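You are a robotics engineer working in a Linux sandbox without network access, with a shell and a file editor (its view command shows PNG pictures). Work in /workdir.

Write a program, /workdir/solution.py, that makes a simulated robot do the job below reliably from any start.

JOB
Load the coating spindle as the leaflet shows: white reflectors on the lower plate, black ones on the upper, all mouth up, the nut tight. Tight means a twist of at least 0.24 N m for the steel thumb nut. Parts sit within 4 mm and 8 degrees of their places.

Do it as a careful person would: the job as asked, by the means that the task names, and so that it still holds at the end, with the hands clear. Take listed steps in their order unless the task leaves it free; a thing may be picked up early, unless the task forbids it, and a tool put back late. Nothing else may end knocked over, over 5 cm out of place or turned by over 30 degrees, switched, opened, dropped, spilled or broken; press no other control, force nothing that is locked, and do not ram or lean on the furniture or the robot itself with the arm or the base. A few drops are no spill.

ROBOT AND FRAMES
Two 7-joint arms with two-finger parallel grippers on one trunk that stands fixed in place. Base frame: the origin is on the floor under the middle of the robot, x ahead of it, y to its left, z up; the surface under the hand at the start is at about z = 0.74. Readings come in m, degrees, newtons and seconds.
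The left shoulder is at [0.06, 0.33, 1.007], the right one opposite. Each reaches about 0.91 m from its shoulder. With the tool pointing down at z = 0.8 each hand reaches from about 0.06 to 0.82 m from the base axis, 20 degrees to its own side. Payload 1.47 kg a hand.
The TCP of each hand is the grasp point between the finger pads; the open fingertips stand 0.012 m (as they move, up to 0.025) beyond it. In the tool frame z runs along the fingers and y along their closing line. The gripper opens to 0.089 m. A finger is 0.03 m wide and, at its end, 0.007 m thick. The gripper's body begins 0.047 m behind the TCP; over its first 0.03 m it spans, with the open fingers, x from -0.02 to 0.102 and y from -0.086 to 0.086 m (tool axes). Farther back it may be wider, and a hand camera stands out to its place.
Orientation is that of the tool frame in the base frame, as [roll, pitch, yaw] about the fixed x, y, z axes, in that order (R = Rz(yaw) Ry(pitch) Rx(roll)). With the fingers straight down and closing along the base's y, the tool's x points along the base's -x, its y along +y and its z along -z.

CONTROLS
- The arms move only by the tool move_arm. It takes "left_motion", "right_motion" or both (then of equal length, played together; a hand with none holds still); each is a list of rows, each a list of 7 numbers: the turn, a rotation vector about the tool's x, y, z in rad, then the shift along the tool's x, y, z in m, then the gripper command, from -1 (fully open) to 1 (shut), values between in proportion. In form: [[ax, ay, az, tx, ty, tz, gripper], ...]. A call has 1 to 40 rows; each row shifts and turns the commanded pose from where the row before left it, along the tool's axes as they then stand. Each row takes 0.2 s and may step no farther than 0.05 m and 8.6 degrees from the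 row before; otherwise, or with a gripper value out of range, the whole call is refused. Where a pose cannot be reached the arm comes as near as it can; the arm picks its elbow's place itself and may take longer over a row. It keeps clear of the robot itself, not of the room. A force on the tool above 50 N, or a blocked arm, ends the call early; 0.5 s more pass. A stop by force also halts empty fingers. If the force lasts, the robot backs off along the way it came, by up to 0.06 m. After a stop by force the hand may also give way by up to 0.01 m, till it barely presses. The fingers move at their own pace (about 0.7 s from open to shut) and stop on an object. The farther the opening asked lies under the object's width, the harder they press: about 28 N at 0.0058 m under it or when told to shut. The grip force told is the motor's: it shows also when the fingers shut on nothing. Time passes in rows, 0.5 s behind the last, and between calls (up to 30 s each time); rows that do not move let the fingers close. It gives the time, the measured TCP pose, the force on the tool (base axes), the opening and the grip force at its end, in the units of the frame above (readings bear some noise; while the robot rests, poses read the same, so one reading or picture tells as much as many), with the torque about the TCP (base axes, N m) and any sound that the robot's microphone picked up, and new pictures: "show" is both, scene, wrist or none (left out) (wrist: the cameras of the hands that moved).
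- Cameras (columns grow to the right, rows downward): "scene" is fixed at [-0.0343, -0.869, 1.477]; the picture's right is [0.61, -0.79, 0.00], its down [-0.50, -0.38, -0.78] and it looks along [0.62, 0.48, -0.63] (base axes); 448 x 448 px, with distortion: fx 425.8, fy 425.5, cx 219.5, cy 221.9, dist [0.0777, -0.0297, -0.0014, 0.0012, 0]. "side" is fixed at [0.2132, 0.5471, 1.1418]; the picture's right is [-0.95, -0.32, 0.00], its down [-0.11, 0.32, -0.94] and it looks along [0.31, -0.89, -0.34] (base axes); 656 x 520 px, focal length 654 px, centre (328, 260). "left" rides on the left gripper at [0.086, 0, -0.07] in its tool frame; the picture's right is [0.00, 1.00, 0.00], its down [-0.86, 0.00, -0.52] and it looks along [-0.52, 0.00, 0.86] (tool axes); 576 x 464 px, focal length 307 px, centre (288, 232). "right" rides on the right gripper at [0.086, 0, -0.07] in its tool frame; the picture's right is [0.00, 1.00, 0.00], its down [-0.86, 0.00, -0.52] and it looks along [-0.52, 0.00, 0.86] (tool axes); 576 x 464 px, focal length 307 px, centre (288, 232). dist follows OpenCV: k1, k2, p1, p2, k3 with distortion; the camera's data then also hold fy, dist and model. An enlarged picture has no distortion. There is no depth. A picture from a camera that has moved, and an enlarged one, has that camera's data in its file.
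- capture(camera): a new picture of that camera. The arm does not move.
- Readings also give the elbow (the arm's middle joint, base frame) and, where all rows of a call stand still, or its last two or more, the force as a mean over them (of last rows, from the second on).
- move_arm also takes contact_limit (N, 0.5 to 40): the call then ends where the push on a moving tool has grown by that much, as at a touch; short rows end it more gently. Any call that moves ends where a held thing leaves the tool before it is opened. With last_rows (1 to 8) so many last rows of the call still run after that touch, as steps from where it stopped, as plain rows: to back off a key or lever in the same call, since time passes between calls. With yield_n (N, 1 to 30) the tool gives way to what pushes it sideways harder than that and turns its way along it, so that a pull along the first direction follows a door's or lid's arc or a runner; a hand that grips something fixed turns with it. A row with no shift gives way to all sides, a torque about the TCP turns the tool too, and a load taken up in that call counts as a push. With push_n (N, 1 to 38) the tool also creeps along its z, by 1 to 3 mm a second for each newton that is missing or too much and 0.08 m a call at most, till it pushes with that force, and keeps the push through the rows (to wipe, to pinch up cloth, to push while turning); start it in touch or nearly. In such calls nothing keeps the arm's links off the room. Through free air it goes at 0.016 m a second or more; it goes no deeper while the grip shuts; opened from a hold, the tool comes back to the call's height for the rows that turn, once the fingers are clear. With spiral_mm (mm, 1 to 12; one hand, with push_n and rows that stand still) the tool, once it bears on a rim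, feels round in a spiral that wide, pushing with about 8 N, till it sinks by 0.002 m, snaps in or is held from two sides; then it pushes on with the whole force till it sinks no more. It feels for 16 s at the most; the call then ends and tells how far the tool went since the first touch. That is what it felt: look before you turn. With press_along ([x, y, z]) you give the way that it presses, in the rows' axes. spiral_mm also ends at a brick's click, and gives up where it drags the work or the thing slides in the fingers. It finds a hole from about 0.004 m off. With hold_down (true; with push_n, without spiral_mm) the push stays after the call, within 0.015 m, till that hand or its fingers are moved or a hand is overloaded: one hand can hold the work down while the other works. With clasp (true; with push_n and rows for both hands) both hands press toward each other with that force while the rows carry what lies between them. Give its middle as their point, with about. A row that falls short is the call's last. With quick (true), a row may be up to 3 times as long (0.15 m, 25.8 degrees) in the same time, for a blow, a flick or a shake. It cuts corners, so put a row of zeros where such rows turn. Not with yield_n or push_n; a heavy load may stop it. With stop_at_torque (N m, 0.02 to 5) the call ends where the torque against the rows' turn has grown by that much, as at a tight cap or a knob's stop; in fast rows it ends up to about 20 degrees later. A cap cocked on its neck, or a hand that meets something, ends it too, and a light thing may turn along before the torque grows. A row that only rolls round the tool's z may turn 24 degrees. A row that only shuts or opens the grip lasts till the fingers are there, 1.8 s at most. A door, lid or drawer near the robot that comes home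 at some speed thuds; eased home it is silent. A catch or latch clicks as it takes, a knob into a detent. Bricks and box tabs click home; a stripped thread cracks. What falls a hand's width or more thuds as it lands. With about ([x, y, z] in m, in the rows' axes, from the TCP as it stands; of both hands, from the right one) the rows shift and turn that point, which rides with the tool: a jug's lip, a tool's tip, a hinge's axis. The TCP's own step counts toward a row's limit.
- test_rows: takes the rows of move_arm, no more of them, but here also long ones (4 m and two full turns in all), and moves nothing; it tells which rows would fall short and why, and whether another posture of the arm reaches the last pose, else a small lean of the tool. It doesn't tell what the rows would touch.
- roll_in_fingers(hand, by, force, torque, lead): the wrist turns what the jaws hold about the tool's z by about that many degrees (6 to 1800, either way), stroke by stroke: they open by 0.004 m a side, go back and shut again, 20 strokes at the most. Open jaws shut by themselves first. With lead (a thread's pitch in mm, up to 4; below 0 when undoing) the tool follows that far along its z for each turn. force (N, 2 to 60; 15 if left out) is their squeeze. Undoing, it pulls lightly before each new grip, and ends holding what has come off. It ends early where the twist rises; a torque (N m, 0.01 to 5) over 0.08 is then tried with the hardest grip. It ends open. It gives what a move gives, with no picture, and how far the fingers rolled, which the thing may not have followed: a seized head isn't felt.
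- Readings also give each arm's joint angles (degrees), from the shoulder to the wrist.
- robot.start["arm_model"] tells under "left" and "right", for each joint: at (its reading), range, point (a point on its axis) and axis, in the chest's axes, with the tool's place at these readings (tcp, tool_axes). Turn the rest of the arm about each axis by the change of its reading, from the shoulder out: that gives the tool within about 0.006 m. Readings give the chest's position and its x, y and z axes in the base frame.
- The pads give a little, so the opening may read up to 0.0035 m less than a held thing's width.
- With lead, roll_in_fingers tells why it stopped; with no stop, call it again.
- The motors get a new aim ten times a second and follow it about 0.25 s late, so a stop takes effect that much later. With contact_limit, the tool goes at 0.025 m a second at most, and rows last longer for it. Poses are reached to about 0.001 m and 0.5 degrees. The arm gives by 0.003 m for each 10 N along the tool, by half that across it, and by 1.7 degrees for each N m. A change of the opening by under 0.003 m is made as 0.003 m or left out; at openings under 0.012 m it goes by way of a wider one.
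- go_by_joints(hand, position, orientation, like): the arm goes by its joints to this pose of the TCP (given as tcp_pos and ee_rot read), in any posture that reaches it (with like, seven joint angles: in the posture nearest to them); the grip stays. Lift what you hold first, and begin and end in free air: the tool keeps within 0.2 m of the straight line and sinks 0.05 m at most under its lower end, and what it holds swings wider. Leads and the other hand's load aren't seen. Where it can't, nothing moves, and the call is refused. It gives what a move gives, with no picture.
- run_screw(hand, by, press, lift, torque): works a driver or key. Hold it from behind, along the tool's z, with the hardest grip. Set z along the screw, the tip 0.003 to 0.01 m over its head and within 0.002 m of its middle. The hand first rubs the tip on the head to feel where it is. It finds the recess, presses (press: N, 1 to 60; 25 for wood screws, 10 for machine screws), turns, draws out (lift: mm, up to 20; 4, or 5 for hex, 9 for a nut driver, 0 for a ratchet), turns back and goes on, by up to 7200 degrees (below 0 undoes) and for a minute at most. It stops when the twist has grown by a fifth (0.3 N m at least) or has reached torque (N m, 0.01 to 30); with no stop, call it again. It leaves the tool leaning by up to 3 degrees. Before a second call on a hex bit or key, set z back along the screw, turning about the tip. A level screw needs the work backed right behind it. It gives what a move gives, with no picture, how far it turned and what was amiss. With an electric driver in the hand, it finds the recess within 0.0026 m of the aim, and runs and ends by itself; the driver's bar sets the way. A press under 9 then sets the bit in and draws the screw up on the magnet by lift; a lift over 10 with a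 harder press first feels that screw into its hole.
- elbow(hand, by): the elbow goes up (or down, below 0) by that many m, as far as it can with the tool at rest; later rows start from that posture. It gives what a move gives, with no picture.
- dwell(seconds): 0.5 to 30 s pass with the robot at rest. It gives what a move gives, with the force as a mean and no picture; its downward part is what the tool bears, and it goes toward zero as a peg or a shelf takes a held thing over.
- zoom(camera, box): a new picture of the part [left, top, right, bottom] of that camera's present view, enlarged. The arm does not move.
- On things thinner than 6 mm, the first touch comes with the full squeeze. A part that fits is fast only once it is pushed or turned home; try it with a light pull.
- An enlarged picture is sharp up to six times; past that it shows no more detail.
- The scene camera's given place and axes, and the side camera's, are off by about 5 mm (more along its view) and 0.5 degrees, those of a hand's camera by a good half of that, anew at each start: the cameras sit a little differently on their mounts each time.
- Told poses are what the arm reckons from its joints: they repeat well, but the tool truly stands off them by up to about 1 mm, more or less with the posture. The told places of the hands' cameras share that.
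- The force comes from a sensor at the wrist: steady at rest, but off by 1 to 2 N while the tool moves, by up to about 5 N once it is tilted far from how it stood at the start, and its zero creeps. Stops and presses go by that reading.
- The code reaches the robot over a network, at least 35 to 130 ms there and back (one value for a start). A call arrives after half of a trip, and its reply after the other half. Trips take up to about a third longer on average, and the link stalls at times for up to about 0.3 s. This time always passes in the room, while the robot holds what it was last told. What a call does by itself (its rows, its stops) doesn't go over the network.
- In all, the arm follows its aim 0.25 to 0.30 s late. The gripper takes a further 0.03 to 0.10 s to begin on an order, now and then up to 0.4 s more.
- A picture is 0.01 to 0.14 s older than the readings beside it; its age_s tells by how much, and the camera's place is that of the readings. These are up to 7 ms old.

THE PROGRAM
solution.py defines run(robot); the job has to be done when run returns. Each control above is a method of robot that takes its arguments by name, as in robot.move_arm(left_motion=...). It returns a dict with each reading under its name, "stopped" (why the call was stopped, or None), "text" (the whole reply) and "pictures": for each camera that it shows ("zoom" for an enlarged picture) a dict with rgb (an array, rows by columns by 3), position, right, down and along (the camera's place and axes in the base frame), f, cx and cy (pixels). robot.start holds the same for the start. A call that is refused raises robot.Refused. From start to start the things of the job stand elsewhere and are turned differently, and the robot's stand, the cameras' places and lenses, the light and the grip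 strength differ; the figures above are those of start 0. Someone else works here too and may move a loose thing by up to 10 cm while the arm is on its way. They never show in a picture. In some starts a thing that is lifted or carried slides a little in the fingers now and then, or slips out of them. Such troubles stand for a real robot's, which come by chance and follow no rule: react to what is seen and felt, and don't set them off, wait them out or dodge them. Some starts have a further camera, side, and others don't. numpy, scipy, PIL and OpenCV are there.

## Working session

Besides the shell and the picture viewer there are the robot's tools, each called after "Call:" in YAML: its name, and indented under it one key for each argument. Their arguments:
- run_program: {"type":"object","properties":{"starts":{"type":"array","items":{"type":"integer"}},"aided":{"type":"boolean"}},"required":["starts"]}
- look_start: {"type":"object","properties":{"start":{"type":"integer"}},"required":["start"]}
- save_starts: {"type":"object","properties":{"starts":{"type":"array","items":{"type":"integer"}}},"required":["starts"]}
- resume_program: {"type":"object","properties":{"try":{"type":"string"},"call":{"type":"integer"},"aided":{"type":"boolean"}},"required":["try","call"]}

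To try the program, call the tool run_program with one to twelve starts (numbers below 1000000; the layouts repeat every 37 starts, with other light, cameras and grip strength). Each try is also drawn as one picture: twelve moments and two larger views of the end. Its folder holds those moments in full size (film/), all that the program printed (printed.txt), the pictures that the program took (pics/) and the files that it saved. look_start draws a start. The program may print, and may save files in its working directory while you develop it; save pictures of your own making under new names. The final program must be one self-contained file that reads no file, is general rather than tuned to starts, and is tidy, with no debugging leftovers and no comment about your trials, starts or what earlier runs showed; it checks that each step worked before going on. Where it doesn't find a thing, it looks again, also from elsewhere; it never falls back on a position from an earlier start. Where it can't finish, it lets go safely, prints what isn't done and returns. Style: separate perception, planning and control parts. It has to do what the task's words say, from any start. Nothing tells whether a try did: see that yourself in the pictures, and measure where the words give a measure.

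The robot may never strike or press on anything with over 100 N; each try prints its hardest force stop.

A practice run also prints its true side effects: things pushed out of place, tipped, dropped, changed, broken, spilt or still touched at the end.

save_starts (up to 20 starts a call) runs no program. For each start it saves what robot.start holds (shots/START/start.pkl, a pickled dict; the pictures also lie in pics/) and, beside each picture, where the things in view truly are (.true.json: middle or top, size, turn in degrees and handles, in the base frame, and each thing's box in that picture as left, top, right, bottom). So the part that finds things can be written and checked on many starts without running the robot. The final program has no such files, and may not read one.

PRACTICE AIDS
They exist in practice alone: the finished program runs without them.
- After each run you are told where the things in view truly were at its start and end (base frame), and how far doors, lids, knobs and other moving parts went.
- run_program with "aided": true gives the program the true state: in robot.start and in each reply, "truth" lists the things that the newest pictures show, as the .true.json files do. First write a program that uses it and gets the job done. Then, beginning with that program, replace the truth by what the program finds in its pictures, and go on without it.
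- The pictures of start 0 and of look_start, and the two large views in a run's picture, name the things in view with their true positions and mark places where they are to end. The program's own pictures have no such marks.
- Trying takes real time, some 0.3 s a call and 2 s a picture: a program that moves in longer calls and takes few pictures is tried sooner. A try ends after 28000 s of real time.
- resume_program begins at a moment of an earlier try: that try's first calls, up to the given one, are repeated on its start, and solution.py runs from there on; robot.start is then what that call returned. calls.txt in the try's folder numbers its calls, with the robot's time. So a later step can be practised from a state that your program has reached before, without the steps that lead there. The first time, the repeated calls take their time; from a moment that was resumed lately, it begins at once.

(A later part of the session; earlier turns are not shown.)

```bash
cd /workdir && cat src/b3_stray.py src/c_kin.py
```

```text
def odd_places(views, scene):
    """Places of the table where the views show corners and curves of something unknown, each with how clearly."""
    cell = 1.25 * MM
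    grid = np.stack(np.meshgrid(np.arange(0.22, 1.0, cell), np.arange(-1.0, 0.25, cell), [scene.table]), -1)[:, :, 0]
    coarse, unrest, counts = grid[2::4, 2::4], np.zeros(grid.shape[:2]), np.zeros(grid.shape[:2])
    for view in views:
        points = coarse.reshape(-1, 3)
        shown = view.shows(points)
        shown[shown] = ~scene.hides(points[shown], view.pose.p, scene.parts(), 4 * MM)
        shown = cv2.resize(shown.reshape(coarse.shape[:2]).astype(np.float32), grid.shape[1::-1]) > 0.99
        moments = edge_moments(view.colours(grid, 0.5), shown, 30)
        xx, yy, xy = (cv2.GaussianBlur(moment, (0, 0), 7) for moment in moments)
        unrest += shown * (xx + yy - np.hypot(xx - yy, 2 * xy))
        counts += shown
    unrest /= np.maximum(counts, 1)
    peaks = (unrest > 0.1) & (unrest == cv2.dilate(unrest, np.ones((61, 61))))
    return list(zip(unrest[peaks], grid[peaks]))


def unknown_edges(view, scene, directions=8):
    """For each direction, how clearly the pixels show an edge across it that is none of a known part's; in percent."""
    pixels = np.stack(np.meshgrid(*map(np.arange, view.size)), -1)
    strength = np.array([view.edge_strength(pixels, toward(180 * i / directions)[:2], 0.9, levelled=True)
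                         for i in range(directions)])
    known = np.zeros(pixels.shape[:2], np.uint8)
    for part in scene.parts():
        points, normals = visible_edges(view, part.kind.shape, part.pose)
        for pixel, along in zip(view.project(part.pose.apply(points)), normals[:, ::-1] * [1, -1]):
            along = along * 1.2 * MM * view.scale(part.pose.p)
            cv2.line(known, tuple((pixel - along).round().astype(int)), tuple((pixel + along).round().astype(int)), 1, 2)
    if scene.leaflet:
        corners = [(x, side * (LEAFLET_WIDTH / 2 + 0.01), z) for side in (-1, 1)
                   for x, z in ((-0.01, 0), (LEAFLET_DEPTH, 0), (LEAFLET_DEPTH / 2, LEAFLET_DEPTH / 2 * LEAFLET_SLOPE))]
        cv2.fillConvexPoly(known, cv2.convexHull(view.project(scene.leaflet.apply(corners)).astype(np.int32)), 1)
    strength = 100 * (strength - np.roll(strength, directions // 2, 0)) * (known == 0)
    return np.array([cv2.dilate(image.astype(np.int16), np.ones((3, 3))) for image in strength])


@lru_cache(maxsize=None)
def edges_from(shape, slant):
    return shape.edges(shape.middle + 0.3 * turn("y", slant) @ UP)


def edge_pixels(view, shape, pose, directions):
    """Direction, row and column of each edge point that a round shape at that pose shows."""
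    eye = pose.local(view.pose.p) - shape.middle
    points, tangents = edges_from(shape, 4 * round(np.degrees(np.arctan2(np.hypot(*eye[:2]), eye[2])) / 4))
    facing = Frame(pose.p, pose.R @ turn("z", bearing(eye)))
    x, y = view.normals(facing.apply(points), tangents @ facing.R.T).T
    columns, rows = view.project(facing.apply(points)).round().astype(int).T
    return (np.arctan2(y, x) / np.pi * directions).round().astype(int) % directions, rows, columns


def bearing_bonus(scene, kind, middles, under, lean):
    """Favours the middles at which a part of that lean rests on the table, and bans those where it would float."""
    bottoms = middles[:, 2] - kind.shape.depth(lean) - kind.shape.middle[2] * np.cos(np.radians(lean))
    on_table = (np.abs(bottoms - scene.table) < 4 * MM) & any(lean == rest for rest, _ in kind.rests)
    on_things = (bottoms > scene.table - 4 * MM) & (bottoms < under + 4 * MM)
    return np.select([on_table, on_things], [0.02, 0], -np.inf)


def sweep(views, edges, scene, kind, middles):
    """Tries such a part every way up at each of the middles; gives the best place for each way up."""
    shape, centre, pad, found = kind.round_shape, middles.mean(0), 400, []
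    under, lookups = scene.ground(middles, shape.radius), []
    for view, images in zip(views, edges):
        shifts = (view.project(middles) - view.project(centre)).round().astype(int)[:, ::-1]
        images = np.pad(images, ((0, 0), (pad, pad), (pad, pad)))
        windows = np.lib.stride_tricks.sliding_window_view(images, np.ptp(shifts, axis=0) + 1, (1, 2))
        lookups.append((view, windows, shifts.min(0) + pad, tuple((shifts - shifts.min(0)).T)))
    for lean in range(0, 181, 10):
        bonus = bearing_bonus(scene, kind, middles, under, lean)
        spins = np.linspace(0, 360, int(32 * np.sin(np.radians(lean))) + 1, endpoint=False)
        for spin in spins if bonus.max() >= 0 else ():
            pose, scores = Frame(centre, turn("yz", (lean, spin))) @ Frame(-shape.middle), bonus.copy()
            for view, windows, corner, shifts in lookups:
                directions, rows, columns = edge_pixels(view, shape, pose, len(windows))
                sums = windows[directions, rows + corner[0], columns + corner[1]].sum(0, np.int16)
                scores += sums[shifts] / (100 * len(rows) * len(views))
            found.append(Part(kind, pose.shifted(middles[scores.argmax()] - centre), scores.max()))
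    return found


def has_colour(view, kind, pose):
    brightness, yellowness = view.tint(pose.apply(0.8 * (kind.shape.points - kind.shape.middle) + kind.shape.middle))
    if kind in (SPACER, RING):
        return yellowness > 0.4
    return yellowness < 0.4 and (brightness < -0.35 if kind is BLACK else brightness > -0.7 or kind is not WHITE)


def fit_stray(views, kind, guess):
    """A part that may lie any way up, near the guess."""
    return fit_shape(views, kind.round_shape, guess, np.r_[[5 * MM] * 3, [0.15] * 3], kind.shape.radius / 8)


def spot_stray(views, scene, kind, places):
    """What looks most like such a part, any way up on the table or on other things near the places; or None."""
    radius, reach, guesses = kind.shape.radius, 0.045, []
    coarse = [view.shrunk(min(18 / radius / view.scale(places[0]), 1)) for view in views]
    edges = [unknown_edges(view, scene) for view in coarse]
    level, upright = np.arange(-reach, reach, radius / 9), np.arange(0, 0.032, radius / 9)
    block = np.stack(np.meshgrid(level, level, upright), -1).reshape(-1, 3)
    for place in places:
        top = np.clip(scene.ground(place[None], reach + 0.01)[0], scene.table, scene.table + SHAFT.height)
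        for height in np.arange(scene.table, top + min(radius, 0.03), 0.032):
            guesses += sweep(coarse, edges, scene, kind, np.r_[place[:2], height] + block)
    best, found = 0.0, None
    for guess in sorted(guesses, key=lambda part: -part.score)[:8]:
        fit = fit_stray(views, kind, guess.pose)
        part = Part(kind, fit.pose, guess.score, sure=True)
        dbg("      stray", kind.name, guess.score, part.middle * 1000, part.pose.lean, bearing(part.pose.R[:, 2]), fit.score) #DBG
        known = any(np.linalg.norm(other.middle - part.middle) < 8 * MM for other in scene.parts())
        if fit.score > 0.27 and guess.score + fit.score > best and not known and has_colour(views[0], kind, fit.pose):
            best, found = guess.score + fit.score, part
    if found and kind.reversible and found.pose.lean > 90:
        found.pose = found.pose @ Frame(kind.shape.height * UP, turn("y", 180))
    return found

class Kinematics:
    """One arm's joints. Every method works on a stack of joint vectors or poses."""

    def __init__(self, start, side):
        model = start["arm_model"][side]
        chest = Frame(np.array(start["chest position"]), np.array(start["chest axes"]).T)
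        axes = np.array(model["axis"]) @ chest.R.T
        self.axes = axes / np.linalg.norm(axes, axis=1, keepdims=True)
        self.points = chest.apply(model["point"])
        self.zero = np.radians(model["at"])
        self.limits = np.radians(model["range"])
        tool = Rotation.from_matrix(np.array(model["tool_axes"]).T).as_matrix()
        self.tool = chest @ Frame(np.array(model["tcp"]), tool)
        self.shoulder = self.points[0]
        self.sense = np.sign(self.axes[0, 2])

    def forward(self, q):
        """The tool's places and axes, the Jacobians, and the points of the joints."""
        R, shift = np.tile(np.eye(3), (len(q), 1, 1)), np.zeros((len(q), 3))
        axes, points = [], []
        for i in range(7):
            axes.append(R @ self.axes[i])
            points.append(R @ self.points[i] + shift)
            R = R @ Rotation.from_rotvec(np.outer(q[:, i] - self.zero[i], self.axes[i])).as_matrix()
            shift = points[-1] - R @ self.points[i]
        axes, points = np.stack(axes, 1), np.stack(points, 1)
        p = R @ self.tool.p + shift
        jacobian = np.concatenate([np.cross(axes, p[:, None] - points), axes], 2).transpose(0, 2, 1)
        return p, R @ self.tool.R, jacobian, points

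    def slack(self, q):
        """Degrees left to the nearest joint limit or to the fully stretched elbow."""
        room = np.degrees(np.minimum(q - self.limits[:, 0], self.limits[:, 1] - q)).min(1)
        return np.minimum(room - 4, np.degrees(q[:, 3]) - 28)

    def upright(self, p, R):
        """The postures that reach these poses with the elbow up and the forearm little rolled, and which ones do."""
        out = p - 0.2 * R[:, :, 2] - self.shoulder
        radial = np.arctan2(out[:, 1], out[:, 0])
        heading = np.arctan2(R[:, 0, 1], -R[:, 1, 1])
        q = np.tile(np.radians([0.0, 25, 0, 95, 0, 55, 0]), (len(p), 1))
        q[:, 0] = self.sense * radial
        q[:, 6] = self.sense * wrap(radial - heading, 2 * np.pi)
        for strength in [1.0] * 8 + [0.1] * 5 + [0.01] * 5 + [0.0] * 5:
            at, axes, jacobian, _ = self.forward(q)
            miss = np.hstack([p - at, Rotation.from_matrix(R @ axes.transpose(0, 2, 1)).as_rotvec()])
            pull, across = strength * np.array([0, 0, 0.02, 0, 0.002, 0, 0]), jacobian.transpose(0, 2, 1)
            damping = (2e-5 + 0.05 * (miss ** 2).sum(1))[:, None, None] * np.eye(7) + np.diag(pull)
            q = q + np.linalg.solve(across @ jacobian + damping, across @ miss[..., None] - (pull * q)[..., None])[..., 0]
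        at, axes, _, _ = self.forward(q)
        reached = (np.linalg.norm(p - at, axis=1) < MM) & (np.abs(R - axes).max((1, 2)) < 0.01)
        return q, reached & (self.slack(q) > 0)
```

```bash
cd /workdir && cat src/d_plan.py
```

```text
TILTS = np.array([0.0, 15, 25, 35, 44, 52, 60])
RELEASE_TILTS = np.arange(-35.0, 61, 5)
HEADINGS = np.arange(-180.0, 180, 5)
HOVER = 0.06
LINK_RADIUS = 0.06


@lru_cache(maxsize=None)
def hand_points(*openings):
    """Points all over the hand at these openings, but for its back and its inside; in the tool frame."""
    boxes, points = np.unique(np.vstack([hand_boxes(opening) for opening in openings]), axis=0), []
    for low, high in boxes:
        x, y, z = (np.linspace(a, b, int((b - a) / (9 * MM)) + 2) for a, b in zip(low, high))
        faces = (x, y, z[-1:]), (x[[0, -1]], y, z[:-1]), (x[1:-1], y[[0, -1]], z[:-1])
        points += [np.stack(np.meshgrid(*face), -1).reshape(-1, 3) for face in faces]
    points = np.vstack(points)
    inside = ((points[:, None] > boxes[:, 0] + MM / 2) & (points[:, None] < boxes[:, 1] - MM / 2)).all(2).any(1)
    return points[~inside]


def part_points(part):
    """Points on the two ends of a cylinder round the part."""
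    radii, heights = np.arange(part.kind.shape.radius / MM, 0, -9), (0, part.kind.shape.height / MM)
    return part.pose.apply(np.vstack([circle(radius, z)[0][::2] for radius in radii for z in heights]) * MM)


def way_up(pose):
    """The steepest way along the finger pads, per metre of height: open fingers come and go by it."""
    way = UP - pose.R[2, 1] * pose.R[:, 1]
    return way / way[2]


def grip_place(kind, place, heading, tilt):
    """Where the TCP stands to hold an upright part, with the fingers' lowest corner as low as it may go."""
    floor, rise = np.array(kind.grip) * MM
    sin, cos, tip = np.sin(np.radians(tilt)), np.cos(np.radians(tilt)), fingertip(kind.width)
    corner_behind = np.minimum(np.maximum(15 * cos - 10 * sin, 3) * MM, rise * cos / np.maximum(sin, 1e-6))
    ahead, up = 15 * MM * cos - tip * sin - corner_behind, floor + 15 * MM * sin + tip * cos
    return place + ahead[..., None] * toward(heading) + up[..., None] * UP


def grip_pose(kind, place, heading, tilt):
    return Frame(grip_place(kind, place, heading, tilt), tool_axes(heading, tilt))


def holding_pose(kind, in_hand, seat, like):
    """The tool's pose, turned as little as may be from a like one, that stands the held part on its seat."""
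    yaw = (like @ in_hand).yaw
    if kind is PLATE:
        yaw -= wrap(yaw - seat.yaw, 90)
    return Frame(seat.p, turn("z", yaw)) @ in_hand.inverse()


def releases(kind, in_hand):
    """For each tilt of the hand, how poor a way it is to let the part go over the table, and the TCP's height then.

    The best is one from which the part falls upright; next come those that leave it least tipped.
    """
    ups = tool_axes(0, RELEASE_TILTS)[:, 2]
    lean = np.degrees(np.arccos(np.clip(ups @ in_hand.R[:, 2], -1, 1)))
    part_depth = kind.shape.depth(lean) - ups @ in_hand.p
    height = np.maximum(part_depth, 2 * MM - (hand_points(kind.width, kind.opening) @ ups.T).min(0))
    lean = np.minimum(lean, 180 - lean) if kind.reversible else lean
    costs = [np.where(np.abs(lean - rest) < slant, 12 * rank + 4 * ((lean - rest) / slant) ** 2, np.inf)
             for rank, (rest, slant) in enumerate(kind.rests)]
    drop = (height - part_depth) / MM
    return np.min(costs, axis=0) + np.where(drop < 8, drop / 2, np.inf) + (RELEASE_TILTS / 45) ** 2, height


@lru_cache(maxsize=None)
def any_grips(kind):
    """Grips on the part's wall from above, the side and below, in the part's frame: places, axes and costs."""
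    tip, grips = fingertip(kind.width), []
    wall = np.arange(kind.band[1], kind.band[2] + 0.1, 0.5)[:, None] * MM * UP
    for tilt, aside, deep in product(range(-175, 181, 5), (0, -7, 7, -11, 11), (13, 8, 4, 1, -2)):
        R = tool_axes(0, tilt)
        pose = Frame(kind.pinch - R @ [aside * MM, 0, tip - deep * MM], R)
        x, _, z = pose.local(wall).T
        hold = np.sort(np.minimum(15 * MM - np.abs(x), tip - z))[-8] / MM
        x, y, z = pose.apply(hand_points(kind.width, kind.opening)).T / MM
        clear = not any(((np.hypot(x - cx, y - cy) < radius - 0.5) & (z > -2) & (z < top + 1.5)).any()
                        for cx, cy, radius, top in kind.columns)
        if hold > 1.5 and clear:
            grips.append((pose.p, R, 0.7 * max(7 - hold, 0) + releases(kind, pose.inverse())[0].min()))
    return [np.array(each) for each in zip(*grips)]


def upper_hull(heights):
    """The lowest profile without dips that lies on or above the heights."""
    steps, corners = np.arange(len(heights)), [0]
    while corners[-1] < steps[-1]:
        i = corners[-1]
        corners.append(i + 1 + np.argmax((heights[i + 1:] - heights[i]) / (steps[i + 1:] - i)))
    return np.interp(steps, corners, heights[corners])


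@dataclass
class Transfer:
    """Takes a part with one grip from the tool's pose pick to place: to its seat, or else to the table."""
    part: Part
    pick: Frame
    place: Frame
    cost: float
    seat: Frame = None


@dataclass
class Route:
    """Tool poses close after one another, with the arm's postures and the points that ride with the tool."""
    p: np.ndarray
    R: np.ndarray
    q: np.ndarray
    points: np.ndarray

    @property
    def top(self):
        return self.p[:, 2].max()

    def pose(self, i):
        return Frame(self.p[i], self.R[i])


class Planner:
    """Chooses grips and routes for one arm."""

    def __init__(self, kinematics):
        self.kinematics = kinematics

    def link_lift(self, scene, q):
        """How far the forearm and the wrist must rise in these postures to be clear."""
        p, R, _, joints = self.kinematics.forward(q)
        elbow, wrist, palm = joints[:, 3], joints[:, 5], p - 0.17 * R[:, :, 2]
        links = np.vstack([np.linspace(elbow, wrist, 9), np.linspace(wrist, palm, 4)]).swapaxes(0, 1)
        return np.maximum(scene.lift(links, LINK_RADIUS), scene.table + LINK_RADIUS - links[..., 2].min(1))

    def postures(self, scene, p, R):
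        """The postures for these poses, whether they are reached, and how far the links must rise to be clear."""
        q, reached = self.kinematics.upright(p, R)
        off_the_trunk = np.hypot(*self.kinematics.forward(q)[3][:, 5, :2].T) > 0.22
        return q, reached & off_the_trunk, self.link_lift(scene, q)

    def has_room(self, scene, pose, kind):
        """Whether the hand reaches the pose and has room to come there and take or leave such a part."""
        _, reached, lift = self.postures(scene, pose.p[None], pose.R[None])
        points = pose.apply(hand_points(kind.width, kind.opening))
        way = np.linspace(points, points + HOVER * way_up(pose), 8)
        return reached[0] and lift[0] < 0 and scene.lift(way, 1.5 * MM).max() < 0 and points[:, 2].min() > scene.table

    def pose_costs(self, scene, kind, p, R):
        """How awkward it is to take or leave such a part in each of these poses; infinite where it can't be."""
        q, reached, lift = self.postures(scene, p, R)
        q_above, reached_above = self.kinematics.upright(p + (HOVER + 0.02) * UP, R)
        able = np.flatnonzero(reached & reached_above & (lift < 0) & (np.abs(q - q_above).max(1) < 0.7))
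        costs = np.full(len(p), np.inf)
        if len(able):
            points = p[able, None] + hand_points(kind.width, kind.opening) @ R[able].swapaxes(1, 2)
            tight = [scene.lift(points, margin * MM) > 0 for margin in (2.5, 6, 12)]
            slack = np.minimum(self.kinematics.slack(q[able]), self.kinematics.slack(q_above[able]))
            straight_wrist = np.degrees(np.minimum(np.abs(q[able, 5]), np.abs(q_above[able, 5])))
            costs[able] = (np.where(tight[0], np.inf, 4 * tight[1] + 1.5 * tight[2]) + np.abs(q[able, 6]) / 2
                           + np.maximum(20 - slack, 0) / 5 + np.maximum(18 - straight_wrist, 0) / 3)
        for failed in scene.failed_grips:
            costs += 3 * ((np.linalg.norm(p - failed.p, axis=1) < 0.025) & ((R * failed.R).sum((1, 2)) > 2.8))
        return costs

    def grip_costs(self, scene, kind, place, turned=0.0):
        """The same for a part that stands upright at that place, for each tilt and heading."""
        tilt, heading = (grid.ravel() for grid in np.meshgrid(TILTS, HEADINGS + turned, indexing="ij"))
        costs = self.pose_costs(scene, kind, grip_place(kind, place, heading, tilt), tool_axes(heading, tilt))
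        return costs.reshape(len(TILTS), len(HEADINGS))

    def transfer(self, scene, part, to, loads):
        """The best way to carry a standing part to that pose, with the hand's tilt kept; or None."""
        kind, others, keyed = part.kind, scene.changed(without=[part]), loads and part.kind is PLATE
        turned = to.yaw - part.pose.yaw if keyed else 0.0
        picks, places = self.grip_costs(others, kind, part.pose.p), self.grip_costs(others, kind, to.p, turned)
        costs = picks[:, :, None] + places[:, None, :] + (TILTS[:, None, None] / 25) ** 2
        if keyed:
            costs[:, (HEADINGS[:, None] - HEADINGS) % 90 != 0] = np.inf
        if loads and kind is NUT:
            costs[1:] = np.inf
        for _ in range(12):
            tilt, first, last = np.unravel_index(costs.argmin(), costs.shape)
            if np.isinf(costs.min()):
                break
            pick = grip_pose(kind, part.pose.p, HEADINGS[first], TILTS[tilt])
            place = grip_pose(kind, to.p, HEADINGS[last] + turned, TILTS[tilt])
            if self.route(others, Hand(pick, kind.width, part), place):
                return Transfer(part, pick, place, costs.min(), to if loads else None)
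            costs[tilt, max(first - 4, 0):first + 5, max(last - 4, 0):last + 5] += 3
        return None

    def free_spots(self, scene, part, room):
        """Places of the table well within reach and away from the spindle, nearest to the part first.

        Those that have that much room round them come before the others.
        """
        out, swing = np.meshgrid(np.arange(0.38, 0.63, 0.03), np.arange(-50, 51, 3))
        spots = self.kinematics.shoulder + out.reshape(-1, 1) * toward(swing.ravel())
        spots[:, 2] = scene.table
        radius, others = part.kind.shape.radius, scene.changed(without=[part])
        free = (others.ground(spots, max(radius + 0.02, 0.055)) == 0) & (spots[:, 0] > 0.33 + radius)
        for place in [scene.spindle.pose.p] + scene.blocked + [stray.middle for stray in others.strays()]:
            free &= np.linalg.norm((spots - place)[:, :2], axis=1) > radius + 0.15
        costs = np.linalg.norm(spots - part.middle, axis=1) + 0.4 * (others.ground(spots, room) > 0)
        return spots[free][np.argsort(costs[free])]

    def set_aside(self, scene, part):
        """The best way to take a standing part to a place where it is easy to take again, or None."""
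        for spot in self.free_spots(scene, part, 0.0)[:12]:
            move = part.distance(spot) > 0.03 and self.transfer(scene, part, Frame(spot), loads=False)
            if move:
                return move
        return None

    def way_out(self, scene, hand):
        """The best way to put down the part that the hand holds, upright if that can be; or None.

        A part that can only be laid on its side is laid with its top toward the arm, where it is easy to right.
        """
        part, in_hand = hand.held, hand.pose.inverse() @ hand.held.pose
        costs, heights = releases(part.kind, in_hand)
        choices = [i for i in np.argsort(costs)[:4] if np.isfinite(costs[i])]
        for i, spot in product(choices, self.free_spots(scene, part, 0.085)[:32:4]):
            R = tool_axes(HEADINGS, RELEASE_TILTS[i])
            p = spot + heights[i] * UP - R @ in_hand.apply(part.kind.shape.middle) * [1, 1, 0]
            facing_away = R @ in_hand.R[:, 2] @ toward(bearing(spot - self.kinematics.shoulder))
            awkward = self.pose_costs(scene, part.kind, p, R) + 2 * facing_away * (not part.kind.reversible)
            place = Frame(p[awkward.argmin()], R[awkward.argmin()])
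            if np.isfinite(awkward.min()) and self.route(scene, hand, place):
                return Transfer(part, hand.pose, place, costs[i] + awkward.min())
        return None

    def rescue(self, scene, part):
        """The best way to take a part that lies tipped or on other things, and to put it on the table; or None."""
        kind, others = part.kind, scene.changed(without=[part])
        places, axes, costs = any_grips(kind)
        spins = part.pose.R @ turn("z", np.arange(0, 360, 10))
        p, R = (part.pose.p + places @ spins.swapaxes(1, 2)).reshape(-1, 3), (spins[:, None] @ axes).reshape(-1, 3, 3)
        slant, roll = np.degrees(np.arccos(np.clip(-R[:, 2, 2], -1, 1))), np.degrees(np.abs(R[:, 2, 1]))
        costs = np.tile(costs, len(spins)) + (slant / 45) ** 2 + (roll / 18) ** 2
        boxes = np.vstack([hand_boxes(kind.width), hand_boxes(kind.opening)])
        lowest = p[:, 2] + (R[:, 2] @ boxes.mean(1).T - np.abs(R[:, 2]) @ np.ptp(boxes, axis=1).T / 2).min(1)
        able = np.flatnonzero((slant < 62) & (roll < 35) & (lowest > scene.table + 1.4 * MM) & np.isfinite(costs))
        able = able[np.argsort(costs[able])]
        for some in np.array_split(able, len(able) // 600 + 1) if len(able) else ():
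            totals = costs[some] + self.pose_costs(others, kind, p[some], R[some])
            picks = (Frame(p[some[i]], R[some[i]]) for i in np.argsort(totals)[:np.isfinite(totals).sum()])
            for pick in islice((pick for pick in picks if self.has_room(others, pick, kind)), 3):
                if move := self.way_out(others, Hand(pick, kind.width, part)):
                    return move
        return None

    def tidy_up(self, scene):
        """The transfer that rescues a stray part, or else takes the nearest part out of the way of that."""
        strays = scene.strays()
        gaps = {part: min(part.distance(stray.middle) - part.kind.shape.radius for stray in strays)
                for part in scene.changed(without=strays).loose + scene.open_tier()}
        moves = chain((self.rescue(scene, part) for part in strays),
                      (self.set_aside(scene, part) for part in sorted(gaps, key=gaps.get) if gaps[part] < 0.12))
        return next(filter(None, moves), None)

    def next_move(self, scene):
        """The transfer that makes room, or loads the next part, or else brings such a part to a better place."""
        kind, seats = scene.open_seats()
        parts = [part for part in scene.loose if part.kind is kind]
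        for moves in ((self.set_aside(scene, part) for part in self.hemmed_in(scene)),
                      (self.transfer(scene, part, seats[0], loads=True) for part in parts),
                      (self.set_aside(scene, part) for part in parts)):
            if moves := [move for move in moves if move]:
                return min(moves, key=lambda move: move.cost + 10 * move.part.distance(scene.spindle.pose.p))
        return None

    def hemmed_in(self, scene):
        """The loose parts that would be in the way of the load, or out of reach beside it when their turn comes."""
        parts, later = [], scene
        while len(later.loaded) < len(STEPS):
            kind, seats = later.open_seats()
            if all(step[0] is not kind for step in STEPS[len(later.loaded) + 1:]):
                for part in later.loose:
                    gap = part.distance(scene.spindle.pose.p) - part.kind.shape.radius
                    if part.kind is kind and gap < 0.2:
                        costs = self.grip_costs(later.changed(without=[part]), kind, part.pose.p)
                        if gap < 0.086 or not np.isfinite(costs).any():
                            parts.append(part)
                later = later.changed(without=[part for part in later.loose if part.kind is kind])
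            later = later.changed(loaded=[Part(kind, seats[0])])
        return parts

    def sighting_pose(self, scene, camera_at, entry, mark, target):
        """A pose a little behind and above the entry from which the mark shows past the held part, or None."""
        back = -toward(attitude(entry.R)[0])
        steps = sorted(((out, up) for out in np.arange(0, 0.1, 0.01) for up in (0.015, 0.03, 0.045, 0.06)),
                       key=lambda step: np.hypot(*step))
        rim = target.apply(circle(mark.points[:, 0].max() / MM + 3, mark.height / MM)[0] * MM)
        for out, up in steps:
            camera = camera_at(entry.shifted(out * back + up * UP))
            hand = camera.hand
            if camera.shows(rim).all() and not scene.hides(rim, camera.pose.p).any():
                points = np.vstack([hand.pose.apply(hand_points(round(hand.opening, 3))), part_points(hand.held)])
                way = np.linspace(points, points - out * back, 6)
                _, reached, lift = self.postures(scene, hand.pose.p[None], hand.pose.R[None])
                if reached[0] and lift[0] < 0 and scene.lift(way, 3 * MM).max() < 0:
                    return hand.pose
        return None

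    def polar(self, pose):
        """Distance and bearing from the shoulder, height, heading against that bearing, tilt and roll."""
        out, (heading, tilt, roll) = pose.p - self.kinematics.shoulder, attitude(pose.R)
        return np.array([np.hypot(*out[:2]), bearing(out), pose.p[2], wrap(heading - bearing(out)), tilt, roll])

    def tracks(self, first, last):
        """Ways from one set of polar values to another: the direct one, then detours."""
        yield [first, last]
        tilt, middle = min(first[4], last[4]), (first + last) / 2
        if abs(first[4] - last[4]) > 6:
            tilt = np.clip(tilt, 0, 25)
        for out in (0.66, 0.55, 0.75):
            for swing in (middle[3], last[3], first[3]):
                yield [first, np.r_[out, middle[1:3], swing, tilt, 0], last]
            yield [first, np.r_[out, first[1:4], tilt, 0], np.r_[out, last[1:4], tilt, 0], last]

    def route(self, scene, hand, goal, wound=0.0):
        """Poses that lead the hand up, over all that stands in the way, and to above the goal; or None.

        wound tells which way round the last joint stands when the camera faces the robot.
        """
        first, last = self.polar(hand.pose), self.polar(goal)
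        first[3] = wound + wrap(first[3] - wound)
        points = hand_points(round(hand.opening, 3))
        if hand.held:
            points = np.vstack([points, hand.pose.local(part_points(hand.held))])
        for margin in (0.02, 0.05):
            best = None
            for stops in self.tracks(first, last):
                route = self.lifted_track(scene, stops, points, margin)
                if route and (best is None or route.top < best.top - 0.01):
                    best = route
                if best and best.top < max(first[2], last[2], scene.table + 0.2 + margin) + 0.01:
                    break
            if best:
                return best
        return None

    def lifted_track(self, scene, stops, points, margin):
        """The poses along a track, each as high as it needs to be; None if the arm can't follow them."""
        counts = np.abs(np.diff(stops, axis=0) / [0.012, 1, 0.03, 4, 4, 4]).max(1).astype(int) + 1
        track = np.vstack([np.linspace(a, b, n, endpoint=False) for a, b, n in zip(stops, stops[1:], counts)] + stops[-1:])
        p = self.kinematics.shoulder + track[:, :1] * toward(track[:, 1])
        p[:, 2], R = track[:, 2], tool_axes(track[:, 1] + track[:, 3], track[:, 4], track[:, 5])
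        lift = scene.lift_over_all(p[:, None] + points @ R.swapaxes(1, 2), margin)
        for _ in range(3):
            p[:, 2] = upper_hull(p[:, 2] + np.maximum(lift, 0))
            q, reached, lift = self.postures(scene, p, R)
            lift = np.where(lift > 0, lift + 0.01, 0)
            if not lift.any():
                reached[0] = True
                route = Route(p[reached], R[reached], q[reached], points)
                return route if reached[-1] and self.can_follow(scene, route) else None
        return None

    def can_follow(self, scene, route):
        at = 0
        while at is not None and at < len(route.q) - 1:
            at = next(self.leg_ends(scene, route, at, route.q[at]), None)
        return at is not None

    def leg_ends(self, scene, route, first, joints):
        """The poses of the route that an even move of the joints reaches with room to spare, farthest first."""
        levers = np.array([0.8, 0.8, 0.45, 0.6, 0.25, 0.25, 0.12])
        for last in np.unique(np.linspace(first + 1, len(route.q) - 1, 8).round().astype(int))[::-1]:
            count = int(np.linalg.norm(levers * (route.q[last] - joints)) / 0.015) + 3
            q = np.linspace(joints, route.q[last], count)[1:-1]
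            p, R, _, _ = self.kinematics.forward(q)
            points = p[:, None] + route.points @ R.swapaxes(1, 2)
            if scene.lift_over_all(points, 0.012).max() < 0 and self.link_lift(scene, q).max() < 0.005:
                yield last
```

```bash
cd /workdir && cat src/e_arm.py src/e2_lookout.py
```

```text
# ========================================================================================= control

class Trouble(Exception):
    """A step didn't go as planned; the job looks again and goes on from what it finds."""


class Arm:
    """One arm with its gripper and its camera."""

    def __init__(self, robot, side):
        self.robot, self.side = robot, side
        self.kinematics = Kinematics(robot.start, side)
        self.planner = Planner(self.kinematics)
        self.mount_error = np.zeros(6)
        self.order = -1.0
        self.kind = self.in_hand = None
        self.note(robot.start)
        self.aim = self.pose
        self.lens = View(robot.start["pictures"][side], self.hand(), self.mount_error)
        self.mount = self.pose.inverse() @ self.lens.told

    def note(self, reply):
        def reading(name):
            return np.array(reply[f"{self.side}_{name}"], float)

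        self.pose = Frame(reading("tcp_pos"), Rotation.from_euler("xyz", reading("ee_rot"), degrees=True).as_matrix())
        self.opening, self.moment = float(reading("width")), reading("moment")
        self.joints = np.radians(reading("joint angles"))

    def call(self, control, **arguments):
        try:
            reply = getattr(self.robot, control)(**arguments)
        except self.robot.Refused as refusal:
            raise Trouble(f"{control} was refused: {refusal}") from None
        if f"{self.side}_tcp_pos" in reply:
            self.note(reply)
        dbg_reply(self, reply) #DBG
        return reply

    def hand(self, pose=None):
        pose = pose or self.pose
        return Hand(pose, self.opening, Part(self.kind, pose @ self.in_hand) if self.kind else None)

    def camera(self, pose=None):
        """The camera as it stands with the tool at that pose."""
        place = (pose or self.pose) @ self.mount @ ORIGIN.nudged(self.mount_error)
        return Camera(place, self.lens.f, self.lens.centre, self.lens.size, self.hand(pose))

    def look(self):
        picture = self.call("capture", camera=self.side)["pictures"][self.side]
        return View(picture, self.hand(), self.mount_error)

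    def zoom(self, point, radius):
        """An enlarged picture of what lies within the radius of that point."""
        camera = self.camera()
        share = max(2 * radius * camera.scale(point) / camera.size[1], 1 / 6)
        if share > 0.8:
            return self.look()
        half = np.ceil(share * camera.size / 2)
        middle = np.clip(camera.project(point).round(), half, camera.size - half)
        box = np.r_[middle - half, middle + half].astype(int).tolist()
        picture = self.call("zoom", camera=self.side, box=box)["pictures"]["zoom"]
        return View(picture, self.hand(), self.mount_error)

    def run_rows(self, rows, **options):
        """Plays rows of six numbers with the present grip; tells why they were stopped, if they were."""
        motion = [[*map(float, row), self.order] for row in rows]
        return self.call("move_arm", **{f"{self.side}_motion": motion}, **options)["stopped"]

    def play(self, goal, step, **options):
        """Leads the commanded pose straight to the goal; tells why the move was stopped, if it was."""
        start, stopped = self.aim, None
        count = int(max(np.linalg.norm(goal.p - start.p) / step, angle_between(goal, start) / 8)) + 1
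        turning, shift = Rotation.from_matrix(start.R.T @ goal.R).as_rotvec() / count, start.local(goal.p) / count
        rows = [np.r_[turning, Rotation.from_rotvec(-i * turning).apply(shift)] for i in range(count)]
        while rows and not stopped:
            stopped, rows = self.run_rows(rows[:40], **options), rows[40:]
        self.aim = goal
        if stopped and "contact_limit" in options:
            way = goal.p - start.p
            self.aim = Frame(start.p + way * ((self.pose.p - start.p) @ way) / (way @ way + 1e-12), goal.R)
        elif stopped:
            self.aim = self.pose
        self.check_hold()
        return stopped

    def holds(self, kind):
        return -4.5 * MM < self.opening - kind.width < 2 * MM

    def check_hold(self):
        if self.kind and not self.holds(self.kind):
            kind, self.kind = self.kind, None
            raise Trouble(f"the {kind.name} has left the fingers")

    def move(self, goal, step=0.025):
        stopped = self.play(goal, step)
        if stopped or np.linalg.norm(self.pose.p - goal.p) > 4 * MM:
            dbg("   SHORT", rel(self.pose, goal), stopped) #DBG
            self.aim = self.pose
            raise Trouble(f"the arm was stopped: {stopped}" if stopped else "the arm falls short of its aim")

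    def settle(self, goal):
        """Moves to the pose and works off the play of the joints."""
        self.move(goal, step=0.02)
        for _ in range(4):
            miss = goal.p - self.pose.p
            dbg("   settle", rel(self.pose, goal)) #DBG
            if np.hypot(*miss[:2]) < 0.5 * MM:
                return
            self.move(self.aim.shifted(0.6 * miss * [1, 1, 0]))

    def rise(self, by):
        self.move(self.aim.shifted(by * UP))

    def descend(self, height, beyond=0.0, way=UP):
        """Goes down slowly to that height and a little beyond, till something is in the way; tells if it got there."""
        before = np.inf
        while self.pose.p[2] < before - MM:
            before = self.pose.p[2]
            goal = self.aim.shifted((height - beyond - self.aim.p[2]) * way)
            touched = self.play(goal, 0.005, contact_limit=6)
            dbg("   descend", bool(touched), (self.pose.p - goal.p - beyond * UP) * 1000, _LAST["ft_force"], _LAST["grip_force"], self.opening * 1000) #DBG
            if self.pose.p[2] < height + 1.5 * MM:
                return True
        return False

    def feel_for_hole(self):
        """Bears down lightly and feels round in a spiral till the held part sinks."""
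        self.run_rows(np.zeros((5, 6)), push_n=8, spiral_mm=4, press_along=(-UP @ self.aim.R).tolist())
        self.aim = self.pose
        self.check_hold()

    def go_by_joints(self, pose, posture):
        """Goes to the pose in that posture; tells False if the robot finds no such way."""
        angles = Rotation.from_matrix(pose.R).as_euler("xyz", degrees=True)
        try:
            stopped = self.call("go_by_joints", hand=self.side, position=pose.p.tolist(), orientation=angles.tolist(),
                                like=np.degrees(posture).tolist())["stopped"]
        except Trouble:
            dbg("      REFUSED", np.degrees(self.joints).round(), np.degrees(posture).round(), pose.p * 1000, angles) #DBG
            return False
        dbg("      leg", np.degrees(self.joints).round(), np.degrees(self.joints - posture).round()) #DBG
        self.aim = self.pose if stopped else pose
        self.check_hold()
        if stopped:
            raise Trouble(f"the arm was stopped: {stopped}")
        return True

    def travel(self, scene, goal):
        """Goes up, over all that stands in the way, and down to the goal.

        Joint moves keep the elbow up; a short straight move bridges any place where none will do.
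        """
        route = self.planner.route(scene, self.hand(), goal, -self.kinematics.sense * np.degrees(self.joints[6]))
        if route is None:
            raise Trouble("no free way was found")
        dbg("   travel", len(route.p), "top", route.top * 1000, "to", goal.p * 1000, np.array(attitude(goal.R))) #DBG
        if route.p[0, 2] > self.pose.p[2] + 3 * MM:
            self.rise(route.p[0, 2] - self.aim.p[2])
        at, last = 0, len(route.p) - 1
        while at < last:
            ends = self.planner.leg_ends(scene, route, at, self.joints)
            reached = next((end for end in ends if self.go_by_joints(route.pose(end), route.q[end])), None)
            at = reached or min(at + 2, last)
            if reached is None:
                dbg("      straight to", at) #DBG
                self.move(route.pose(at))
        if self.aim.p[2] > goal.p[2] + MM:
            self.move(goal)

    def order_opening(self, opening):
        self.kind, self.order = None, float(np.clip(1 - 2 * opening / FULL_OPENING, -1, 1))
        self.run_rows(np.zeros((1, 6)))

    def open_to(self, opening):
        for _ in range(3):
            self.order_opening(opening)
            if abs(self.opening - opening) < 3.5 * MM:
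                return
        raise Trouble("the fingers don't go to the opening asked")

    def open_in_free_air(self, scene, opening):
        """Rises clear of everything before it sets the empty fingers to the opening."""
        if abs(self.opening - opening) > 1.5 * MM:
            lift = scene.lift_over_all(self.pose.apply(hand_points(round(self.opening, 3), opening)), 0.012)
            if lift > 0:
                self.rise(lift)
            self.open_to(opening)

    def grasp(self, part):
        """Shuts the fingers on the part, and checks that they have it."""
        self.order_opening(part.kind.width - 7 * MM)
        dbg("   grasp", part.kind.name, "w", self.opening * 1000, _LAST["grip_force"], _LAST["ft_force"]) #DBG
        if not self.holds(part.kind):
            self.open_to(part.kind.opening)
            raise Trouble(f"the fingers missed the {part.kind.name}")
        self.kind, self.in_hand = part.kind, self.pose.inverse() @ part.pose

    def roll(self, by, twist):
        """Turns the nut between the fingers down its thread, and ends open; tells whether it came to a stop."""
        stopped = self.call("roll_in_fingers", hand=self.side, by=by, torque=twist, lead=THREAD_PITCH)["stopped"]
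        self.kind, self.aim, self.order = None, self.pose, 1 - 2 * self.opening / FULL_OPENING
        return bool(stopped)

    def twist(self, enough):
        """Turns the hand clockwise in small steps till the twist on what it holds is enough; gives the most it felt."""
        most, self.order = 0.0, 1.0
        for _ in range(20):
            self.move(Frame(self.aim.p, turn("z", -1.5) @ self.aim.R))
            most = max(most, self.moment[2])
            dbg("   twist", self.moment) #DBG
            if most >= enough:
                break
        return most


# Where the camera is held to look the table over (x, y, heading), and where when that isn't enough.
SURVEY = [(0.47, -0.62, -130), (0.72, -0.62, -25), (0.74, -0.33, 0), (0.70, -0.04, 25), (0.47, -0.04, 110),
          (0.50, -0.33, 80)]
SECOND_LOOK = [(0.58, -0.48, -60), (0.58, -0.2, 0), (0.36, -0.33, -100), (0.45, -0.85, -60), (0.66, -0.78, -40),
               (0.80, -0.48, -10), (0.80, -0.18, 10), (0.62, 0.16, 40), (0.40, 0.20, 70)]
# Where it is held to see one place from several sides: how far beyond the place, and how far beside it.
CLOSE_LOOK = [(0.04, 0.13), (0.04, -0.13), (-0.13, 0), (-0.08, 0.15), (-0.08, -0.15), (0, 0), (-0.2, 0)]


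class Lookout:
    """Carries the hand's camera about, and keeps the scene up to date with what it sees."""

    def __init__(self, arm, scene):
        self.arm, self.scene = arm, scene

    def visits(self, stands):
        """Holds the camera, looking straight down, over each of the stands that the arm gets to."""
        arm, scene = self.arm, self.scene
        for x, y, heading in stands:
            R = tool_axes(heading, 30)
            pose = Frame(np.array([x, y, scene.table + 0.35]) - R @ arm.mount.p, R)
            if scene.lift(pose.apply(hand_points(FULL_OPENING)), 0.015) < 0:
                with suppress(Trouble):
                    arm.open_in_free_air(scene, FULL_OPENING)
                    arm.travel(scene, pose)
                    yield

    def views_from(self, stands):
        for _ in self.visits(stands):
            view = self.arm.look()
            dbg_view(view, "survey") #DBG
            yield view

    def views_round(self, place):
        radial = bearing(place - self.arm.kinematics.shoulder)
        stands = [place + beyond * toward(radial) + beside * toward(radial + 90) for beyond, beside in CLOSE_LOOK]
        for _ in self.visits((x, y, radial) for x, y, _ in stands):
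            view = self.arm.zoom(place, 0.12)
            dbg_view(view, "close") #DBG
            yield view

    def survey(self):
        """Finds the leaflet, the spindle and the loose parts."""
        scene, views = self.scene, []
        for stands in (SURVEY, SECOND_LOOK):
            views += self.views_from(stands)
            scene.leaflet = find_leaflet(views, scene.table)
            spindles = [part for view in views for part in spot_parts(view, scene, [SPINDLE])]
            if scene.leaflet and spindles:
                break
        if not spindles:
            raise Trouble("the spindle wasn't found")
        scene.spindle, scene.unseen = max(spindles, key=lambda part: part.score), REFLECTOR.height
        for view in views:
            update_scene(scene, view)
        dbg("survey", [sum(p.kind is k for p in scene.loose) for k in KINDS], "leaflet", scene.leaflet and scene.leaflet.p * 1000, [round(p.score, 2) for p in spindles]) #DBG
        self.measure_spindle()
        for part in scene.loose:
            part.sure = True

    def measure_spindle(self):
        """Sights the shaft from all sides: this gives its place and its turn, and the camera's true mount."""
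        arm, scene = self.arm, self.scene
        spindle, yaws = scene.spindle, []
        radial = bearing(spindle.pose.p - arm.kinematics.shoulder)
        for swing, tilt in ((100, 0), (10, 0), (-80, 0), (-20, 35), (55, 15), (-120, 15), (30, 30)):
            arm.mount_error = calibrate([spindle] + scene.loose)
            dbg("   mount", arm.mount_error[:3] * 1000, np.degrees(arm.mount_error[3:]), "spindle", spindle.pose.p * 1000) #DBG
            if len(yaws) == 4:
                spindle.pose = Frame(spindle.pose.p, turn("z", yaws[0] + np.median(wrap(np.array(yaws) - yaws[0], 90))))
                return
            tip = spindle.pose.p + SHAFT.height * UP
            arm.travel(scene, Frame(tip + 0.045 * UP - 0.02 * toward(radial + swing), tool_axes(radial + swing, tilt)))
            view = arm.look()
            dbg_view(view, "round") #DBG
            update_scene(scene, view)
            view = arm.zoom(tip - 0.02 * UP, 0.035)
            fit = fit_shaft(view, spindle.pose, (4 if yaws else 10) * MM)
            dbg_view(view, "shaft", [(SHAFT, fit.pose, (0, 0, 255))]) #DBG
            dbg("shaft", rel(fit.pose, spindle.pose), fit.score, "yaw", fit.pose.yaw) #DBG
            if fit.score > 0.4:
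                spindle.sightings.append(Sighting.of(view, fit.pose.p + SHAFT.height * UP, tip[2]))
                yaws.append(fit.pose.yaw)
        raise Trouble("the spindle's shaft can't be made out")

    def look_over(self, stands):
        """Views from the stands, nearest first; they end early once parts that were missing have all turned up."""
        scene, views, searching = self.scene, [], bool(self.scene.missing())
        for view in self.views_from(sorted(stands, key=lambda stand: np.linalg.norm(stand[:2] - self.arm.pose.p[:2]))):
            update_scene(scene, view)
            views.append(view)
            if searching and not scene.missing():
                break
        return views

    def search(self):
        """Looks for the missing parts, which may lie any way up on the table or on the load; tells if all are found."""
        scene, views = self.scene, []
        dbg("SEARCH", [kind.name for kind in scene.missing()]) #DBG
        scene.unseen = SHAFT.height
        for stands, least in ((SURVEY, 0.42), (SECOND_LOOK, 0.36)):
            views += self.look_over(stands) if scene.missing() else []
            hints = [(clearness, [place]) for clearness, place in odd_places(views, scene)]
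            hints.append((0.3, scene.spindle.pose.apply(PEGS + 0.05 * UP)))
            dbg("   hints", [(round(float(a), 2), (b[0][:2] * 1000).round()) for a, b in sorted(hints, key=lambda hint: -hint[0])]) #DBG
            for _, places in sorted(hints, key=lambda hint: -hint[0])[:6]:
                if scene.missing():
                    self.identify(list(islice(self.views_round(np.mean(places, 0)), 3)), places, scene.missing(), least)
        scene.unseen = REFLECTOR.height
        return not scene.missing()

    def identify(self, views, places, kinds, least):
        """Notes the part of one of these kinds that the views show near the places; tells if there is one."""
        scene = self.scene
        found = [spot_stray(views, scene, kind, places) for kind in kinds if len(views) > 1]
        part = max(filter(None, found), key=lambda each: each.score, default=None)
        dbg("   identify", np.array(places[0]) * 1000, part and (part.kind.name, part.middle * 1000, round(part.pose.lean), round(bearing(part.pose.R[:, 2])), round(part.score, 2))) #DBG
        if part is None or part.score < least:
            return False
        dbg_view(views[0], "found", [(part.kind.round_shape, part.pose, (0, 0, 255))]) #DBG
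        if scene.stands_on_table(part.pose):
            part.pose = fit_upright(views[0], part.kind, np.r_[part.pose.p[:2], scene.table]).pose
        seat = scene.seat_under(part)
        if seat:
            scene.loaded.append(Part(part.kind, seat))
        else:
            scene.loose.append(part)
        return True

    def make_sure(self, part):
        """Looks at a part from three sides to tell how it lies."""
        views = list(islice(self.views_round(part.middle), 3))
        self.scene.remove(part)
        if not self.identify(views, [part.middle], [part.kind], 0.36) and self.scene.stands_on_table(part.pose):
            part.sure = True
            self.scene.loose.append(part)

    def inspect_tier(self):
        """Checks that the reflectors still sit on their pegs before they are covered."""
        doubtful = self.scene.open_tier()
        for view in islice(self.views_round(np.mean([part.middle for part in doubtful], 0)), 4):
            doubtful = [part for part in doubtful if not find_seated(view, part.kind, part.pose)]
            if not doubtful:
                return
        for part in doubtful:
            self.scene.remove(part)
        raise Trouble(f"a {doubtful[0].kind.name} isn't seen on its peg any more")

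    def last_look(self, part):
        """Checks from close by that the part is still there; gives how far off its known place it stands."""
        scene, view, known = self.scene, self.arm.look(), part.pose
        if part in scene.strays():
            fit = fit_stray([view], part.kind, known)
            off = np.linalg.norm(fit.pose.apply(part.kind.shape.middle) - part.middle)
            there, pose, part.sure = fit.score > 0.22 and off < 5 * MM, known, False
        else:
            fit = fit_upright(view, part.kind, known.p)
            there, pose = fit.score > 0.33, fit.pose
        dbg_view(view, "pick " + part.kind.name, [(part.kind.shape, fit.pose, (0, 0, 255))]) #DBG
        dbg("   seen", rel(fit.pose, known), fit.score) #DBG
        if not there:
            scene.remove(part)
        update_scene(scene, view)
        if part not in scene.parts():
            raise Trouble(f"the {part.kind.name} isn't where it was")
        part.pose = pose
        return pose.p - known.p

    def measure_hold(self):
        """Measures how the part sits in the fingers, which it may have slid in."""
        arm, kind = self.arm, self.arm.kind

        def close_fit(pose):
            view = arm.zoom(pose.apply(0.7 * kind.shape.height * UP), 1.25 * kind.shape.radius + 2 * MM)
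            fit = fit_held(view, kind, pose)
            dbg_view(view, "held " + kind.name, [(kind.shape, fit.pose, (0, 0, 255))]) #DBG
            dbg("   held", rel(arm.pose.inverse() @ fit.pose, arm.in_hand), "world", rel(fit.pose, arm.hand().held.pose), fit.score, fit.seen) #DBG
            return fit

        expected = arm.hand().held.pose
        fit = close_fit(expected)
        if fit.score < 0.5 or np.linalg.norm(fit.pose.p - expected.p) > 3 * MM:
            slid = close_fit(find_held(arm.look(), kind, expected))
            fit = slid if slid.score > fit.score + 0.05 else fit
        if fit.score < 0.33:
            raise Trouble(f"the {kind.name} can't be made out in the fingers")
        arm.in_hand = arm.pose.inverse() @ fit.pose

    def measure_nut(self, nut, seat):
        """Measures how high over its seat the nut stands on the thread."""
        view = self.arm.zoom(nut.pose.p + NUT.shape.height * UP, 0.028)
        fit = fit_on_thread(view, seat)
        dbg_view(view, "nut", [(NUT.shape, fit.pose, (0, 0, 255))]) #DBG
        dbg("   nut", rel(fit.pose, seat)[:3], fit.score) #DBG
        if fit.score < 0.33:
            self.scene.remove(nut)
            raise Trouble("the nut isn't on the thread")
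        gap = max(fit.pose.p[2] - seat.p[2], 0)
        nut.pose = seat.shifted(gap * UP)
        return gap
```

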